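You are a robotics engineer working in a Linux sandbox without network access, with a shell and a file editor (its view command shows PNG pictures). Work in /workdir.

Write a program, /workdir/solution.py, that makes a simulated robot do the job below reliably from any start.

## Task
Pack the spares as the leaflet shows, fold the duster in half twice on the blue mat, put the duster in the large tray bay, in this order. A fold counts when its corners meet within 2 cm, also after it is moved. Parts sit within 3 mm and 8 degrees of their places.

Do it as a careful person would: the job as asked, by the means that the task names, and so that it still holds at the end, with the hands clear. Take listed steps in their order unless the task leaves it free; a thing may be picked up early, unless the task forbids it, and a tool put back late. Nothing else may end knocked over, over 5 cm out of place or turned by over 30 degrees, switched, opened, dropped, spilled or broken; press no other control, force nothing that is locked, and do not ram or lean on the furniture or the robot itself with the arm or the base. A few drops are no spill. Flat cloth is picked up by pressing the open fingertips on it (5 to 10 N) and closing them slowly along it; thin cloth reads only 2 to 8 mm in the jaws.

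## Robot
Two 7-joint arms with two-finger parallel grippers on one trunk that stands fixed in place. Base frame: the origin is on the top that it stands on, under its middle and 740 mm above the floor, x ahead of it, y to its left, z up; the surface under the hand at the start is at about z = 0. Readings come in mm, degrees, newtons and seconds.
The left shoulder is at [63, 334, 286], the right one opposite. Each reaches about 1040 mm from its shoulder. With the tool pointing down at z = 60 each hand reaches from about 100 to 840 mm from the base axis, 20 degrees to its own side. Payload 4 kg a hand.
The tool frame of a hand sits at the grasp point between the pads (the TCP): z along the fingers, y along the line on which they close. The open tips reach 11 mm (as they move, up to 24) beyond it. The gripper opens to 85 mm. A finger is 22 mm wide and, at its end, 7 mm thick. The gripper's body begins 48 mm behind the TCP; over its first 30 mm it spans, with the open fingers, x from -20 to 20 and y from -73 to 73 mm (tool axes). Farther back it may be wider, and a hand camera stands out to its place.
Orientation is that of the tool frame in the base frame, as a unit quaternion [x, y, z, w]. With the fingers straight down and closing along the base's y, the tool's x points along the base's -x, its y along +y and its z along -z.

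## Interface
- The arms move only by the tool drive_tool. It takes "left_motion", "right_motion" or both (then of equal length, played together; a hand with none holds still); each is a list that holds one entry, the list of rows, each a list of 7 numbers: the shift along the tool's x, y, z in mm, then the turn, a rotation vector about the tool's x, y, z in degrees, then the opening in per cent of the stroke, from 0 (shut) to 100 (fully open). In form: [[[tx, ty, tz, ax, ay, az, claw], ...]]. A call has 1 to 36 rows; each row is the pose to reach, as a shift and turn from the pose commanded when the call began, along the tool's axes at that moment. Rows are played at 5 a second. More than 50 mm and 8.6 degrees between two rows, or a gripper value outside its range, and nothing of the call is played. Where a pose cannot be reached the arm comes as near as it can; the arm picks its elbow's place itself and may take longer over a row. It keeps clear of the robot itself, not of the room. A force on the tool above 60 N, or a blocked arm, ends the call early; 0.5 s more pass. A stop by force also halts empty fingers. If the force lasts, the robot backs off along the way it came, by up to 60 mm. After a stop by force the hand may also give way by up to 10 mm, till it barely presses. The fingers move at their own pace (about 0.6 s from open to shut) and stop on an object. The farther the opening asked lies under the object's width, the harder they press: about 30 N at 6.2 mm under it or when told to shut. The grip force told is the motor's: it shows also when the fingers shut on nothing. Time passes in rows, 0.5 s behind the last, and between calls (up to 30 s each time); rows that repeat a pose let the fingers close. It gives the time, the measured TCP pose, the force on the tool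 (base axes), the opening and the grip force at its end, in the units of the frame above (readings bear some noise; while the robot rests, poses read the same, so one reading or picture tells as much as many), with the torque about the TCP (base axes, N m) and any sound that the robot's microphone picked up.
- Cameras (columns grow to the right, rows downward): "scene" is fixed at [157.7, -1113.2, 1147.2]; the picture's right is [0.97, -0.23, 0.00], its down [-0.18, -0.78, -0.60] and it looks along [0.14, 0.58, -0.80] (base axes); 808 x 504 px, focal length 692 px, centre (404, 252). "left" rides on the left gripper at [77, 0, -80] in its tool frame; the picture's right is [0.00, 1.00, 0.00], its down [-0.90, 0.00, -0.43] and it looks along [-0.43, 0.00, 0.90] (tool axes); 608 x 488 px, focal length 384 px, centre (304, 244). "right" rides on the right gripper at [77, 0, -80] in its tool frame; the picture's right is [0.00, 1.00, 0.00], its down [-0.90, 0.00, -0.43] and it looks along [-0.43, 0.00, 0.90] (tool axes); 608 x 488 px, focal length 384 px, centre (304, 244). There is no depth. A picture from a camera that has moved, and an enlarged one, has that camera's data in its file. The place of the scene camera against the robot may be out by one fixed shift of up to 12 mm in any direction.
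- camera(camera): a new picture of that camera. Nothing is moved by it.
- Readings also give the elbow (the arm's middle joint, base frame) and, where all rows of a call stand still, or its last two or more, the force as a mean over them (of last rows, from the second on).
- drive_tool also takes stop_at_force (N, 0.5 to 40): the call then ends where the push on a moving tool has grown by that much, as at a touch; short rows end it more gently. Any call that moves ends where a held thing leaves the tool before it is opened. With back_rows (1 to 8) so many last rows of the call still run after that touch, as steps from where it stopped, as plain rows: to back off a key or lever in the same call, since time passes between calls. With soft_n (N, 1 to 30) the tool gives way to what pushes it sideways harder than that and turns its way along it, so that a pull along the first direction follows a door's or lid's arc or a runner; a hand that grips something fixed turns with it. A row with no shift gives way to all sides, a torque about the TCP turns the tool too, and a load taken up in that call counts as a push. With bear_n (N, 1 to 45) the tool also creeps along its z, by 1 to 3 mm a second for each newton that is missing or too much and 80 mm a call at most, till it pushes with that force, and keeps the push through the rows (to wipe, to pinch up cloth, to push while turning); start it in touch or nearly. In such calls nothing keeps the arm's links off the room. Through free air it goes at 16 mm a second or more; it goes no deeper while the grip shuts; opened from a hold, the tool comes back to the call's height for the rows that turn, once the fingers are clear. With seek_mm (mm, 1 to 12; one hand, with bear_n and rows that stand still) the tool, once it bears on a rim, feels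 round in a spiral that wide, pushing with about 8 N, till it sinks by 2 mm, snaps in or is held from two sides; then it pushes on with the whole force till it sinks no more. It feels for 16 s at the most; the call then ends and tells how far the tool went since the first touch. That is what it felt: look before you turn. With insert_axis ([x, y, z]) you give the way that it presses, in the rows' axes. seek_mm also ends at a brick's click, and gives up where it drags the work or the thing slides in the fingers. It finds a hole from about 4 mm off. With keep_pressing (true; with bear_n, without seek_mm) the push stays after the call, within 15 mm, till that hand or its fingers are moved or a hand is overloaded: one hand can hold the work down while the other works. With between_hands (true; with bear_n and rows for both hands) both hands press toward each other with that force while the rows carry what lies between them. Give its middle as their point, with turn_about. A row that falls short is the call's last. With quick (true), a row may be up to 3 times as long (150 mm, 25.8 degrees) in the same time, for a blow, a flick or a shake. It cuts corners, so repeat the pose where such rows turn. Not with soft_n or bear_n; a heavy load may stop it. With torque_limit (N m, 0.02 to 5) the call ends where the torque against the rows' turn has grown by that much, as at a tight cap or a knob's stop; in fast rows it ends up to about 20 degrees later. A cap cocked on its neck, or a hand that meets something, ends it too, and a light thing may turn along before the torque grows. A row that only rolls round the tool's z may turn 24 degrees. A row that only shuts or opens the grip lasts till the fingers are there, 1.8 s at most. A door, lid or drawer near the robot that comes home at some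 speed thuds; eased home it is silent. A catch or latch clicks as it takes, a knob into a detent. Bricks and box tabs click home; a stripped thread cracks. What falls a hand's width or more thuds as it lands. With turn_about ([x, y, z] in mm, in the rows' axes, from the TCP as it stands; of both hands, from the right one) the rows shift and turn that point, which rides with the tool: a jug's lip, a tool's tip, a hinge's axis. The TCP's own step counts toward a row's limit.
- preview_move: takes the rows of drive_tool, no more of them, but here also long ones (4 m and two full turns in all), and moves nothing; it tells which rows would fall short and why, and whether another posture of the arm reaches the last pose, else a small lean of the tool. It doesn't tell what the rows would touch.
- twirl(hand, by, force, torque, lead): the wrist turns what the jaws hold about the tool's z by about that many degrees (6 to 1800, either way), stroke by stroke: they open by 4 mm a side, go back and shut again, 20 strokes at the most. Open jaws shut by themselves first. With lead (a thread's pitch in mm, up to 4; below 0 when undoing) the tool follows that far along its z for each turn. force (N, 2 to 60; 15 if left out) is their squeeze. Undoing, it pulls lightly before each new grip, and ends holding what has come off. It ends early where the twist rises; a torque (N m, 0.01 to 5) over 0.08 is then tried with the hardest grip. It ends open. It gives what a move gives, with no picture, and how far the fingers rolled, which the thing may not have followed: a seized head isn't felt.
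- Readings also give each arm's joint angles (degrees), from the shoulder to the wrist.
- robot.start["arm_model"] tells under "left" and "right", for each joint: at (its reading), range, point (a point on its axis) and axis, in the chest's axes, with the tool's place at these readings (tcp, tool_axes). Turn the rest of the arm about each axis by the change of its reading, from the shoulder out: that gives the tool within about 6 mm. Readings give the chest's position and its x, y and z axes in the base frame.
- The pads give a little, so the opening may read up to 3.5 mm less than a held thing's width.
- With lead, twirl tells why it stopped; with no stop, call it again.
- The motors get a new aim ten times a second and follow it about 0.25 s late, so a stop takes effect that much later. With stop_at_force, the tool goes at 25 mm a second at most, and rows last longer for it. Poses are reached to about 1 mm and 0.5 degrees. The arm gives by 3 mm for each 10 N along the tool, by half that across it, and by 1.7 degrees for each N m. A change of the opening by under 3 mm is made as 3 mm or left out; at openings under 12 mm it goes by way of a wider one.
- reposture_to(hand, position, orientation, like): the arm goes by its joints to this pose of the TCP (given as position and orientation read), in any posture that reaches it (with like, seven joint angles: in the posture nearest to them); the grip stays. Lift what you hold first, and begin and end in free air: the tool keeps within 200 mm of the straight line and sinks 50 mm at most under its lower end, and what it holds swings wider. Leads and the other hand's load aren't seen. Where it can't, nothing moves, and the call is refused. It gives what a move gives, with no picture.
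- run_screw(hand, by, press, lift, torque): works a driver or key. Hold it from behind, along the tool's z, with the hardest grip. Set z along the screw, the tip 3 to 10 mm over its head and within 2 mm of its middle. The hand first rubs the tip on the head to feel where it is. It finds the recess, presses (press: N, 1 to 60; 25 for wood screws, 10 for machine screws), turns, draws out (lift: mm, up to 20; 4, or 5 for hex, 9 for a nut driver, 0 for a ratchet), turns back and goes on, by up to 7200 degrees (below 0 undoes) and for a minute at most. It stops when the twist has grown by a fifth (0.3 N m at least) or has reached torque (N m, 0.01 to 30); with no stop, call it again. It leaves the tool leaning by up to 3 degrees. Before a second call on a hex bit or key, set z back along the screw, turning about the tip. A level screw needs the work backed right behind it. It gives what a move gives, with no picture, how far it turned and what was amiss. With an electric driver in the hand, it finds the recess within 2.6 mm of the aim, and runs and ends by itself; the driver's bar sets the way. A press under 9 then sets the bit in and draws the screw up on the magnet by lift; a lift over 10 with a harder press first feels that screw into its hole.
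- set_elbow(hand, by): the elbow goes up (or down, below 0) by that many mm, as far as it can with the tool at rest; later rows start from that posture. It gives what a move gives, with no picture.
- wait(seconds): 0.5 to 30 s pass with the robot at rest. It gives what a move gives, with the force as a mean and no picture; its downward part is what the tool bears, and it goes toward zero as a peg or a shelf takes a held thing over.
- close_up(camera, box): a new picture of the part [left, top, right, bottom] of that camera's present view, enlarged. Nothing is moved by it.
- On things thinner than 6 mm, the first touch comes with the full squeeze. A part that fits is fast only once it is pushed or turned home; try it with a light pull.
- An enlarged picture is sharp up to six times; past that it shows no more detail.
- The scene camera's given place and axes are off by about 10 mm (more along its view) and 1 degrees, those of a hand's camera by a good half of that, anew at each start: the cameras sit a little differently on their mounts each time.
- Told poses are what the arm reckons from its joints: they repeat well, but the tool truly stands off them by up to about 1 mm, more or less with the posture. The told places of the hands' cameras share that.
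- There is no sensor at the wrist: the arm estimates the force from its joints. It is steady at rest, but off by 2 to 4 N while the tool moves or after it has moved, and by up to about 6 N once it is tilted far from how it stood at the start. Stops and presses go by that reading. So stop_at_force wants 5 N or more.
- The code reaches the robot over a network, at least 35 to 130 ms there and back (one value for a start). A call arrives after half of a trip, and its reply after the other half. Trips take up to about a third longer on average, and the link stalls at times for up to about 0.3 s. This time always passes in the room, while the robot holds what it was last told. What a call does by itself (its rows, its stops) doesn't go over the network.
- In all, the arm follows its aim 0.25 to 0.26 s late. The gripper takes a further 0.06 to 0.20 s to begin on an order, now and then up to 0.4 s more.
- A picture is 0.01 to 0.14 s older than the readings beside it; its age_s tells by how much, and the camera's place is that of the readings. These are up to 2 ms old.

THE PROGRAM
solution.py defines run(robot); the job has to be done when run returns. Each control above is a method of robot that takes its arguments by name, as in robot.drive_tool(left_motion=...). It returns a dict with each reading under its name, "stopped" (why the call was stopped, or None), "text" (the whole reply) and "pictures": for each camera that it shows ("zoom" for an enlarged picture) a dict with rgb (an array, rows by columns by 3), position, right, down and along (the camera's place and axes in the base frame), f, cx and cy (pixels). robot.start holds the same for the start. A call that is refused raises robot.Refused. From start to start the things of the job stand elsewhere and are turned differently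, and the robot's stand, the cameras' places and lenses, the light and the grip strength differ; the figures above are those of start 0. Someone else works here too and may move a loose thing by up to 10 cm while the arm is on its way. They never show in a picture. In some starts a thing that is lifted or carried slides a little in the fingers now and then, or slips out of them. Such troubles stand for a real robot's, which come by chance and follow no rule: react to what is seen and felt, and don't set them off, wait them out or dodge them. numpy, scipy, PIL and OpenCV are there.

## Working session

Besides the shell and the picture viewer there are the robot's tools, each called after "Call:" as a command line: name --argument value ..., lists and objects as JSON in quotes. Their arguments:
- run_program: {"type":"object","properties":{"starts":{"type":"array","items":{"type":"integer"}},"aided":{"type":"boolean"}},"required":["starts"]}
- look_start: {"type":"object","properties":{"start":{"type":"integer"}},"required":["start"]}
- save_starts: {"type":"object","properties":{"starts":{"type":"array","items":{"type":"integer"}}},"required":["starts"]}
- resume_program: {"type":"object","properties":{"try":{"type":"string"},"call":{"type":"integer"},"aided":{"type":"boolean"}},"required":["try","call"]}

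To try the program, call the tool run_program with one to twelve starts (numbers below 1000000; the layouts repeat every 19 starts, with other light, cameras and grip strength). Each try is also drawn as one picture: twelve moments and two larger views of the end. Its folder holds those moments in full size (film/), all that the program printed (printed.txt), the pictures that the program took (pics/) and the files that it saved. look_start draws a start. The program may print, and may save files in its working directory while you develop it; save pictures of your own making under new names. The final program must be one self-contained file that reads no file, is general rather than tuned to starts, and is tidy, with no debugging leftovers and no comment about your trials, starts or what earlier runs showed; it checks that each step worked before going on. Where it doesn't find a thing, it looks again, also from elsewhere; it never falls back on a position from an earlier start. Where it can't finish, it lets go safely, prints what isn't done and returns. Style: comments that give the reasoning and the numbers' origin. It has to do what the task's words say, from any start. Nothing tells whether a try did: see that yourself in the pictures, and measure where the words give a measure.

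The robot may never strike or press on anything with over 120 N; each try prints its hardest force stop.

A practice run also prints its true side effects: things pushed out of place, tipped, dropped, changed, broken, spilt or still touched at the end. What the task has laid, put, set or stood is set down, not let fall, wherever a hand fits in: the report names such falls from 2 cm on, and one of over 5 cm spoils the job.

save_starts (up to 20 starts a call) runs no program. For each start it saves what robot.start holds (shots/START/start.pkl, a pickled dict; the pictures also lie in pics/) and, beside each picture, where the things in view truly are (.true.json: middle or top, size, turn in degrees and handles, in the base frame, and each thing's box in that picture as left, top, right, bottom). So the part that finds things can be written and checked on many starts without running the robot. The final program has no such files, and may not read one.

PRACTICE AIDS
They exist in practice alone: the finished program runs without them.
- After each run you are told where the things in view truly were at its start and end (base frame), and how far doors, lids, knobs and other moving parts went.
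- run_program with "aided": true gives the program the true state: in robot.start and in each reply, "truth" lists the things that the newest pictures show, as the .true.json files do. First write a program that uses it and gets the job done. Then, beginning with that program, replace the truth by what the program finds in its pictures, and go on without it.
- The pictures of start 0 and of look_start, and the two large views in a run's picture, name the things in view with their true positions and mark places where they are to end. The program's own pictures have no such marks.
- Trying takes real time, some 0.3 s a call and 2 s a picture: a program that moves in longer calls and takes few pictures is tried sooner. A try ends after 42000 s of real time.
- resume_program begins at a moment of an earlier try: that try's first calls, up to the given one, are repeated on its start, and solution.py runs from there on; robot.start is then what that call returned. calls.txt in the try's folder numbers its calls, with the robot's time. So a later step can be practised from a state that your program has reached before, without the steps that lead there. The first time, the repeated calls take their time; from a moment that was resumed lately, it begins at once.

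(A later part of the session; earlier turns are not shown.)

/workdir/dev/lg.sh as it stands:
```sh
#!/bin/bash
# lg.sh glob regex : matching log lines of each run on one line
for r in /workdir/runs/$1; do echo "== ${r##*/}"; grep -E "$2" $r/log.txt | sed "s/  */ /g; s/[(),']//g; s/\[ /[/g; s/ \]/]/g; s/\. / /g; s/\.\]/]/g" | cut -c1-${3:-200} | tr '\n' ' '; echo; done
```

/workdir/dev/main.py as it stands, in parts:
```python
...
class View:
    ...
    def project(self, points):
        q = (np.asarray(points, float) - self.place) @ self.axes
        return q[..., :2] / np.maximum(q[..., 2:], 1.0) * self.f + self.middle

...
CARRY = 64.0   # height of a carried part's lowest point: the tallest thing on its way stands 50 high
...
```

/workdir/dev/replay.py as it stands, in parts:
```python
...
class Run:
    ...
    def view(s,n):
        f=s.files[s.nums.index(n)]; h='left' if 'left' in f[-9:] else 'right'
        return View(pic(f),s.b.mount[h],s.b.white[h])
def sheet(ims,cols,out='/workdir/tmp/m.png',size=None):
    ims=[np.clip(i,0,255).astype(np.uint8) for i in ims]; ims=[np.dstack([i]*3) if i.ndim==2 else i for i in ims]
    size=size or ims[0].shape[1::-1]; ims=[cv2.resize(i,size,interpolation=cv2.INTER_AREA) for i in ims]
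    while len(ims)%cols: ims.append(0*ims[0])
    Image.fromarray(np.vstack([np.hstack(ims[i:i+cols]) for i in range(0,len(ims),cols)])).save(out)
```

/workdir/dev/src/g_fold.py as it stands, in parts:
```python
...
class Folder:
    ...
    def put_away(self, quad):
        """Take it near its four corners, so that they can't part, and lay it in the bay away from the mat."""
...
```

View /workdir/tmp/m.png

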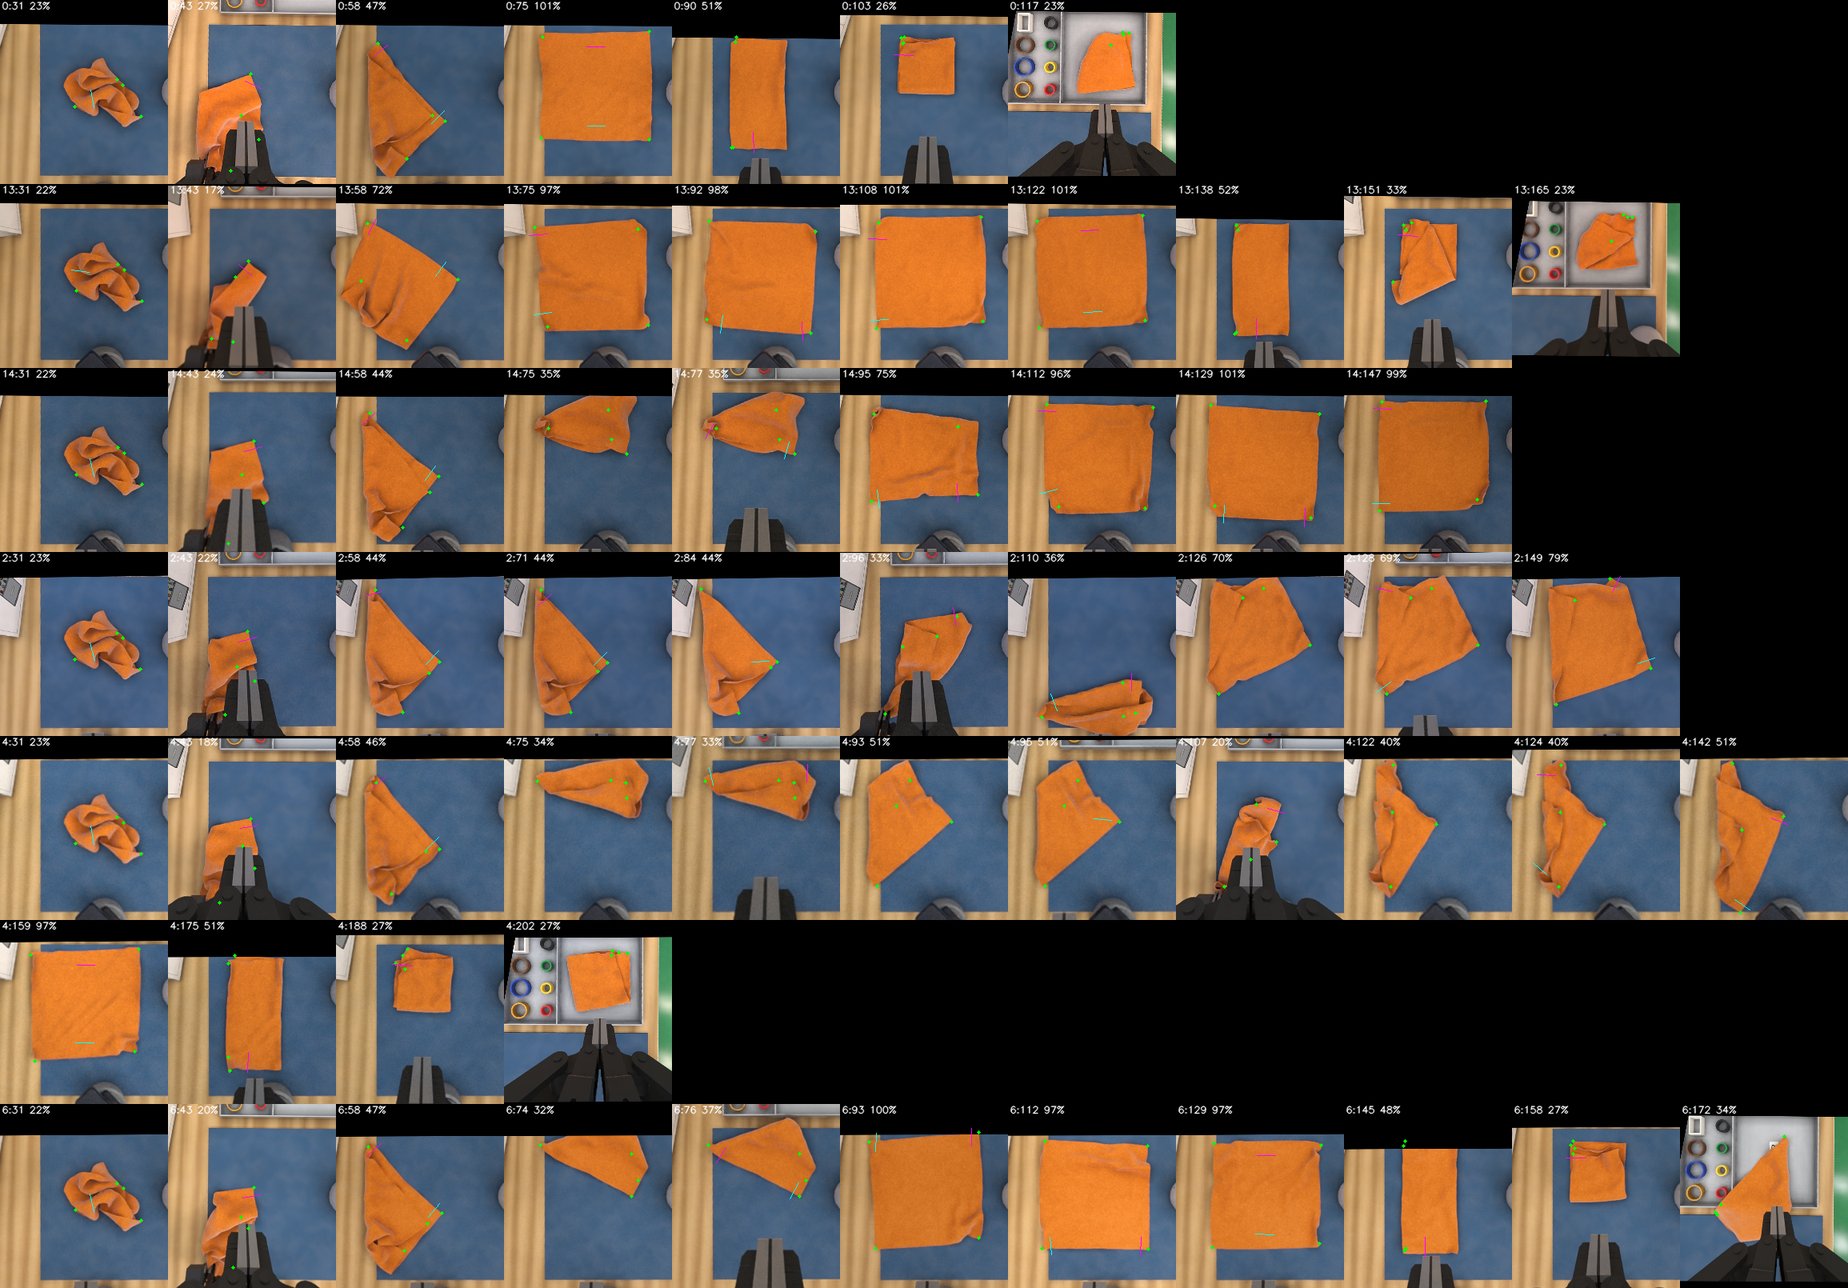

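```bash
cd /workdir
for s in 0 13 4 6; do echo "== $s"; grep -E "truth|flat\?" runs/047_start$s/log.txt | tail -5 | sed "s/  */ /g; s/,//g"; done; echo; grep -E "flat\?" runs/047_start{13,14,6}/log.txt | awk '$3>0.9' | cut -c15- | sed "s/  */ /g"
python3 - <<'E'
import sys; sys.path.insert(0,'/workdir/dev')
from replay import *
ims=[]
for s,ns in ((0,(90,103)),(13,(138,151)),(4,(175,188)),(6,(145,158))):
    r=Run(f'047_start{s}'); m=r.b.mat
    for n,(uc,vc) in zip(ns,((-60,70),(80,70))):
        v=r.view(n); u,w=np.meshgrid(uc+100-np.arange(400)*.5,vc+100-np.arange(400)*.5,indexing='ij'); q=v.project(m(u,w,8)).astype(np.float32)
        ims.append(cv2.remap(v.rgb,q[...,0],q[...,1],cv2.INTER_CUBIC))
sheet(ims[0::2]+ims[1::2],4,size=(340,340))
E
```

```text
== 0
[75] truth [[173 -71 4] [157 193 10] [-94 198 8] [-97 -71 14]] 0.96
[75] flat? 1.01 [261.9 276.7 272.6 272. ] [4.3 2.7 7.3 2.9] 7.87 0.96
[90] truth [[158 129 4] [145 132 12] [-119 142 7] [-117 138 4]] 0.49
[103] truth [[158 129 4] [144 132 10] [156 138 10] [142 134 17]] 0.27
[117] truth [[358 -85 5] [384 -118 13] [388 -132 19] [390 -116 13]] 0.22
== 13
[122] truth [[173 -45 5] [159 218 1] [-107 213 5] [-91 -53 23]] 0.99
[122] flat? 1.01 [275.7 269.9 273.1 274.8] [10.3 4.4 8.7 7.6] 8.23 0.95
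[138] truth [[149 141 10] [136 135 8] [-124 143 8] [-120 140 4]] 0.49
[151] truth [[149 142 5] [137 136 5] [153 122 36] [6 169 9]] 0.32
[165] truth [[388 -118 14] [394 -108 11] [388 -131 30] [327 -78 11]] 0.23
== 4
[159] truth [[178 -56 5] [163 214 12] [-101 204 15] [-78 -46 18]] 0.93
[159] flat? 0.97 [268.7 264.9 261.8 274.9] [0.2 8.8 9.1 5.2] 11.09 0.93
[175] truth [[162 123 4] [143 139 16] [-126 136 21] [-92 139 4]] 0.49
[188] truth [[162 123 4] [142 143 14] [178 113 4] [128 119 31]] 0.26
[202] truth [[390 -115 18] [395 -101 23] [388 -138 14] [383 -99 31]] 0.27
== 6
[129] truth [[-107 200 3] [-99 -68 4] [148 -73 7] [152 195 6]] 0.92
[129] flat? 0.97 [268.4 276.6 266. 261.5] [ 5.5 11.8 6.5 6.7] 9.33 0.94
[145] truth [[-116 141 15] [-111 135 16] [157 137 5] [147 142 13]] 0.5
[158] truth [[140 134 23] [127 138 16] [157 137 4] [148 143 11]] 0.27
[172] truth [[221 68 27] [390 -90 15] [200 83 7] [193 78 4]] 0.36

13/log.txt:[75] flat? 0.97 [258.4 256. 275.5 277.6] [ 1.2 11.5 1.6 22.3] 14.73 0.93
13/log.txt:[92] flat? 0.98 [260.7 270.4 277.3 265. ] [ 0.8 9.2 7.8 17.9] 12.39 0.95
13/log.txt:[108] flat? 1.01 [274.7 271.9 270.9 275.3] [16. 1.4 9.9 10.6] 11.2 0.95
13/log.txt:[122] flat? 1.01 [275.7 269.9 273.1 274.8] [10.3 4.4 8.7 7.6] 8.23 0.95
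14/log.txt:[112] flat? 0.96 [275.4 257.3 263.9 275.9] [ 3. 25.3 6.5 2.7] 17.84 0.92
14/log.txt:[129] flat? 1.01 [275.3 268.3 271.4 276.9] [ 2.1 17.8 9.6 3.1] 11.96 0.96
14/log.txt:[147] flat? 0.99 [274.4 275.5 267.3 272. ] [ 5.4 3.2 24.1 3.6] 17.04 0.94
6/log.txt:[93] flat? 1 [270.5 267.8 269. 280.1] [ 1.1 2.2 11.5 7.7] 18.31 0.94
6/log.txt:[112] flat? 0.97 [269.8 270.9 257.6 274.7] [12.7 8.1 1.5 6.5] 14.62 0.92
6/log.txt:[129] flat? 0.97 [268.4 276.6 266. 261.5] [ 5.5 11.8 6.5 6.7] 9.33 0.94
```

View /workdir/tmp/m.png

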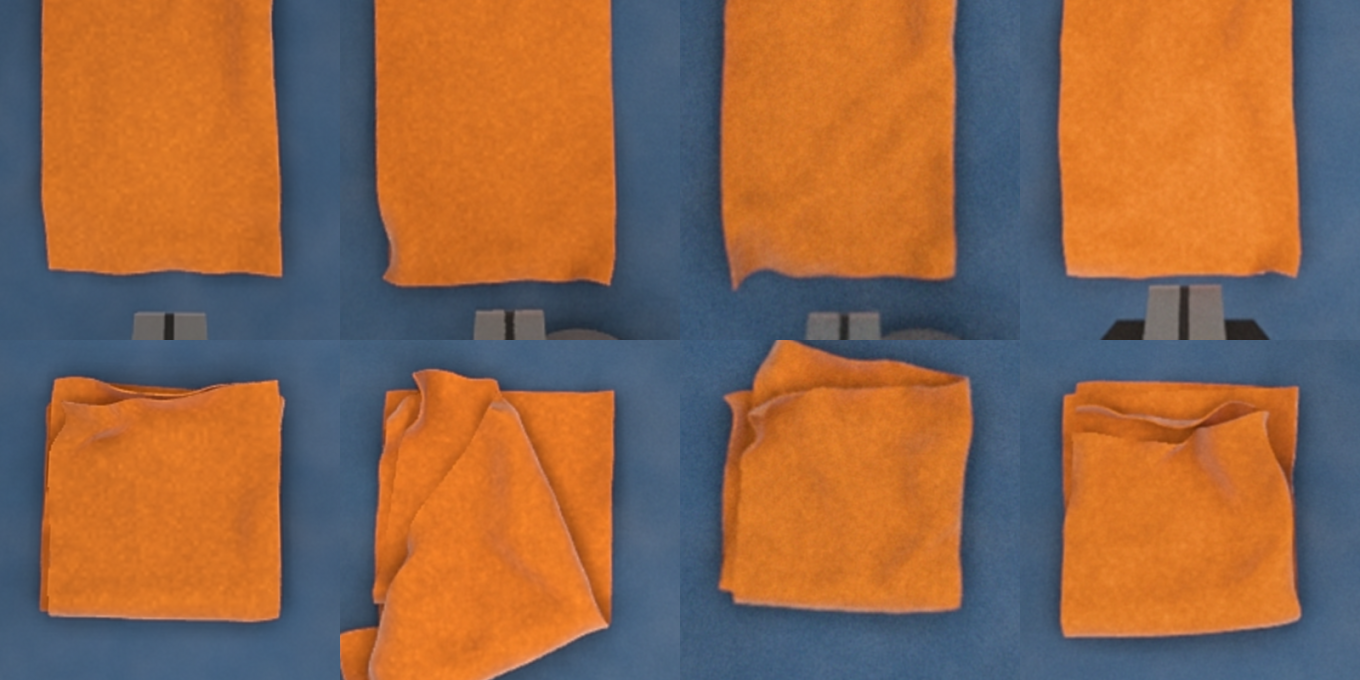

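```bash
cd /workdir && wc -l dev/src/*.py && cat dev/src/a_head.py dev/src/c_move.py
```

```text
  118 dev/src/a_head.py
  311 dev/src/b_see.py
  169 dev/src/c_move.py
  102 dev/src/d_bench.py
  364 dev/src/e_pack.py
  106 dev/src/f_outline.py
  341 dev/src/g_fold.py
   10 dev/src/z_run.py
 1521 total
"""Pack the spares, fold the duster twice on the mat and lay it in the large tray bay.

Lengths are in mm and angles in degrees. Sizes of the things are their catalogue sizes;
where the things stand is always read from the pictures of the two hand cameras.
"""
import cv2
import numpy as np
from scipy import ndimage
from scipy.optimize import least_squares
from scipy.spatial.transform import Rotation

HANDS = ("left", "right")
UP = np.array([0.0, 0.0, 1.0])
STROKE = 85.0                              # full opening of the jaws
CAMERA_AT = np.array([77.0, 0.0, -80.0])   # hand camera in the tool frame
CAMERA_TILT = 25.5                         # its axis against the tool's: asin(0.43)
WRIST = 310.0                              # TCP to the centre of the wrist
SHOULDER = {"left": np.array([63.0, 334, 286]), "right": np.array([63.0, -334, 286])}
FOLDED_ARM = 262.0                         # least shoulder-to-wrist span the elbow allows

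# The tray in its own frame: u along the rows of holders, v from the bay to the holders.
TRAY_HALF = (113.0, 165.0)
TRAY_FLOOR, TRAY_RIM = 4.0, 24.0
BAY_CENTRE = (0.0, -64.0)
DIVIDER = 31.0                             # v of the wall between the bay and the holders
RING_TOP, RING_WALL = 20.0, 3.0
MAT_HALF, MAT_TOP = 190.0, 3.0
DUSTER = 270.0                             # side of the open duster


class Spare:
    """A part. `bands` are its stretches as (colour, width, (from height, to height)), the telling one
    first; `tips` is the height above its foot at which the fingertips hold it; `seat` is its holder
    in the tray frame and `holder` that holder's colour."""

    def __init__(self, name, size, height, bands, tips, seat, holder):
        self.name, self.size, self.height, self.bands = name, size, height, bands
        self.tips, self.seat, self.holder = tips, seat, holder
        self.colour, _, self.band = bands[0]
        self.boxy = size[0] != size[1]
        self.two_headed = bands[0][0] == bands[-1][0]   # both ends look alike from afar
        self.radius = np.hypot(*size) / 2 if self.boxy else size[0] / 2
        self.play = 1.0 if self.boxy else 1.5     # between it and its holder, each side
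        self.skin, self.normals, self.paint = self.sample()
        self.colours = np.array([colour for colour, _, _ in bands])[self.paint]

    def sample(self):
        """Some 300 evenly spread points of the surface, with their normals and their band's number."""
        x, y, z = grid = np.mgrid[-20:20, -20:20, -2:66] + 0.5
        solid = np.zeros(x.shape, int)
        for k, (_, width, (low, high)) in enumerate(self.bands):
            across = (abs(x) < width / 2) & (abs(y) < self.size[1] / 2) if self.boxy else np.hypot(x, y) < width / 2
            solid[across & (low < z) & (z < high)] = k + 1
        slope = -np.array(np.gradient(ndimage.gaussian_filter(np.float32(solid > 0), 1.0)))
        shell = np.flatnonzero((solid > 0) & ~ndimage.binary_erosion(solid > 0))
        chosen = np.random.default_rng(0).permutation(shell)[:300]
        normals = slope.reshape(3, -1).T[chosen]
        normals /= np.linalg.norm(normals, axis=1, keepdims=True) + 1e-9
        return grid.reshape(3, -1).T[chosen] + normals / 2, normals, solid.ravel()[chosen] - 1


def nozzle(colour, u):
    return Spare(colour + " nozzle", (18, 18), 46, ((colour, 18, (13, 31)), ("amber", 18, (0, 13))), 19, (u, 65), colour)


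# In the order of the leaflet's steps 2 to 7, each with the holder that the leaflet shows.
SPARES = (
    Spare("oil dropper", (30, 30), 74, (("amber", 30, (1, 47)), ("amber", 23, (47, 52)), ("plain", 16, (52, 64))),
          26, (-81, 129), "amber"),
    Spare("grease pot", (36, 36), 32, (("blue", 36, (24, 32)), ("plain", 34, (0, 24))), 20, (-27, 129), "blue"),
    Spare("test wire spool", (33, 33), 34, (("black", 33, (32, 34)), ("copper", 30, (2, 32)), ("black", 33, (0, 2))),
          20, (27, 129), "brown"),
    Spare("fuse pack", (36, 22), 32, (("plain", 36, (0, 32)),), 19, (81, 129), "bright"),
    Spare("spare sensor", (22, 22), 46, (("black", 22, (36, 46)), ("plain", 21, (0, 36))), 22, (81, 65), "black"),
    nozzle("green", 27), nozzle("yellow", -27), nozzle("red", -81),
)
RINGED = tuple(s for s in SPARES if s.holder in ("amber", "blue", "green", "yellow", "red"))   # these mark the tray


class Trouble(Exception):
    """A step that could not be finished."""


def heading(angle):
    a = np.radians(angle)
    return np.array([np.cos(a), np.sin(a), 0.0])


def bearing(d):
    return np.degrees(np.arctan2(d[1], d[0]))


def wrap(angle, period=360.0):
    return (angle + period / 2) % period - period / 2


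def unit(d):
    return d / max(np.linalg.norm(d), 1e-9)


def at_height(p, z):
    return np.array([p[0], p[1], z], float)


class Frame:
    """A place and a turn on the table; calling it maps (u, v, z) to the base frame."""

    def __init__(self, centre, yaw):
        self.centre, self.yaw = at_height(centre, 0), float(yaw)
        self.u, self.v = heading(yaw), heading(yaw + 90)

    def __call__(self, u, v, z=0.0):
        u, v, z = (np.asarray(x, float)[..., None] for x in (u, v, z))
        return self.centre + u * self.u + v * self.v + z * UP

    def local(self, p):
        d = np.asarray(p, float)[..., :2] - self.centre[:2]
        return np.stack([d @ self.u[:2], d @ self.v[:2]], -1)


# --------------------------------------------------------------------------- motion

def tip_length(gap):
    """How far the fingertips stand beyond the TCP: the linkage draws them back as the jaws open."""
    return float(np.interp(gap, (0, 20, 45, 60, STROKE), (24, 24, 21.5, 18, 11)))


class Pose:
    """A TCP pose. At yaw 0 the jaws close along the base's y, and the camera is always on the side
    yaw + 180. `lean` is a level vector: where the fingers point, and by how many degrees off plumb.
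    The wrists can turn from yaw -30 to 300, so yaws are never wrapped."""

    def __init__(self, place, yaw, lean=np.zeros(3), gap=None):
        self.place, self.yaw, self.lean, self.gap = np.array(place, float), yaw, np.array(lean, float), gap

    @property
    def turn(self):
        tip = Rotation.from_rotvec(np.cross(self.lean, UP), degrees=True)
        return tip * Rotation.from_euler("z", self.yaw, degrees=True) * Rotation.from_quat([0, 1, 0, 0])

    def but(self, **changes):
        return Pose(**{**vars(self), **changes})

    def shifted(self, d):
        return self.but(place=self.place + d)

    def toward(self, other, t):
        mix = [a + t * (b - a) for a, b in zip((self.place, self.yaw, self.lean), (other.place, other.yaw, other.lean))]
        return Pose(*mix, other.gap)

    def eased(self, hand, way=None):
        """Near its own foot the arm can't hold the tool plumb, as the elbow folds only so far. Lean the
        fingers toward `way` (by default toward the foot) until the wrist is far enough out."""
        way = unit(at_height(SHOULDER[hand] - self.place, 0)) if way is None else way
        for extra in np.arange(0, 45, 0.5):
            pose = self.but(lean=self.lean + extra * way)
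            if np.linalg.norm(pose.place - pose.turn.apply(WRIST * UP) - SHOULDER[hand]) >= FOLDED_ARM:
                break
        return pose

    @staticmethod
    def of_tips(tips, yaw, lean, gap):
        """The pose that has the middle between the fingertips at `tips`."""
        pose = Pose(tips, yaw, lean, gap)
        return pose.shifted(-pose.turn.apply(tip_length(gap) * UP))

    @staticmethod
    def looking(target, distance, yaw, slant=0.0, gap=0.0):
        """The pose whose camera looks at `target`, `slant` degrees off straight down."""
        pose = Pose(target, yaw, (CAMERA_TILT - slant) * heading(yaw + 180), gap)
        axis = np.array([-np.sin(np.radians(CAMERA_TILT)), 0, np.cos(np.radians(CAMERA_TILT))])
        return pose.shifted(-pose.turn.apply(distance * axis + CAMERA_AT))


class Arms:
    """Absolute moves on top of drive_tool, whose rows count from the pose last commanded."""

    def __init__(self, robot):
        self.robot, self.now = robot, robot.start
        self.aim, self.unsure = {}, set()
        for hand in HANDS:
            self.aim[hand] = self.measured(hand, 0.0).but(gap=min(self.width(hand), STROKE))

    def measured(self, hand, near=None):
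        turn = Rotation.from_quat(self.now[hand + "_orientation"])
        axis = turn.apply(UP)
        lean = unit(at_height(axis, 0)) * np.degrees(np.arccos(np.clip(-axis[2], -1, 1)))
        yaw = bearing((Rotation.from_rotvec(np.cross(UP, lean), degrees=True) * turn).apply([-1, 0, 0]))
        near = self.aim[hand].yaw if near is None else near
        gap = self.aim[hand].gap if hand in self.aim else None
        return Pose(self.now[hand + "_position"], near + wrap(yaw - near), lean, gap)

    def width(self, hand):
        return self.now[hand + "_gripper_width"]

    def force(self, hand):
        return np.array(self.now[hand + "_contact_force"], float)

    def motions(self, rows):
        """{hand: [Pose, ...]} as the robot takes it: along the tool's axes, from the pose last commanded."""
        motions = {}
        for hand, poses in rows.items():
            back = self.aim[hand].turn.inv()
            motions[hand + "_motion"] = [[
                [*back.apply(p.place - self.aim[hand].place).tolist(),
                 *(back * p.turn).as_rotvec(degrees=True).tolist(),
                 float(np.clip((p.gap or 0) / STROKE * 100, 0, 100))] for p in poses]]
        return motions

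    def can(self, rows):
        """Whether the arms could pass through {hand: [Pose, ...]}, by the robot's own reckoning."""
        return "fall short" not in self.robot.preview_move(**self.motions(rows))["text"]

    def play(self, rows, **options):
        """Drive through {hand: [Pose, ...]}. True if every row was played and reached."""
        for first in range(0, len(next(iter(rows.values()))), 36):
            chunk = {hand: poses[first:first + 36] for hand, poses in rows.items()}
            self.now = self.robot.drive_tool(**self.motions(chunk), **options)
            done = not self.now["stopped"]
            for hand, poses in chunk.items():
                self.aim[hand] = poses[-1]
                there = self.measured(hand)
                off = np.linalg.norm(there.place - poses[-1].place)
                twist = np.degrees((there.turn.inv() * poses[-1].turn).magnitude())
                loaded = np.linalg.norm(self.force(hand)) > 5
                # After a stop or a press the robot's aim is only roughly known, and a loaded arm gives:
                # take the reading for it, and once more when the hand is next in free air.
                if self.now["stopped"] or "bear_n" in options or off > 8 or twist > 3:
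                    self.aim[hand] = there
                    self.unsure.add(hand)
                    done = done and ("bear_n" in options or (off < 15 and twist < 5))
                elif not loaded and (hand in self.unsure or off > 2.5 or twist > 1):
                    self.aim[hand] = there
                    self.unsure.discard(hand)
            if not done:
                return False
        return True

    def go(self, step=45.0, ease=None, **ways):
        """Straight lines through the waypoints given as left= and right=, `step` mm a row. Other
        keywords go to drive_tool. A waypoint without a gap keeps the jaws as they are."""
        options = {k: ways.pop(k) for k in list(ways) if k not in HANDS}
        ways = {hand: way if isinstance(way, list) else [way] for hand, way in ways.items()}
        rows = {hand: [self.aim[hand]] for hand in ways}
        for goals in zip(*ways.values()):
            legs = {}
            for hand, goal in zip(ways, goals):
                start = rows[hand][-1]
                legs[hand] = start, goal.but(gap=start.gap if goal.gap is None else goal.gap).eased(hand, ease)
            # A row may turn by 8.6 degrees; 6.5 leaves room for the easing on the way.
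            count = int(np.ceil(max(max(np.linalg.norm(a.place - b.place) / step,
                                        (abs(a.yaw - b.yaw) + np.linalg.norm(a.lean - b.lean)) / 6.5, 0.1)
                                    for a, b in legs.values())))
            while True:
                new = {hand: [a] + [a.toward(b, k / count).eased(hand, ease) for k in range(1, count + 1)]
                       for hand, (a, b) in legs.items()}
                jerk = max((p.turn.inv() * q.turn).magnitude() for r in new.values() for p, q in zip(r, r[1:]))
                if np.degrees(jerk) < 8.3 or count > 100:
                    break
                count += 1 + count // 4
            for hand in ways:
                rows[hand] += new[hand][1:]
        return self.play({hand: r[1:] for hand, r in rows.items()}, **options)

    def settle(self, hand, pose):
        """Go there and take out what the joints' friction leaves over, about a millimetre."""
        self.go(30.0, **{hand: pose})
        for _ in range(2):
            there = self.measured(hand)
            if np.linalg.norm((there.place - pose.place)[:2]) < 0.4:
                break
            self.aim[hand] = there
            self.go(**{hand: pose})

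    def jaws(self, steps=1, **gaps):
        self.play({hand: [self.aim[hand].but(gap=self.aim[hand].gap + (gap - self.aim[hand].gap) * k / steps)
                          for k in range(1, steps + 1)] for hand, gap in gaps.items()})

    def lift(self, z, *hands, step=30.0):
        """Straight up to that height, for those of the hands that are lower."""
        ways = {h: self.aim[h].but(place=at_height(self.aim[h].place, z)) for h in hands if self.aim[h].place[2] < z}
        return self.go(step, **ways) if ways else True

    def touch(self, hand, depth, force=5.0):
        """Sink by `depth` at most, until something is felt. True if it was."""
        self.go(3.0, stop_at_force=force, **{hand: self.aim[hand].shifted(-depth * UP)})
        return "force" in (self.now["stopped"] or "")
```

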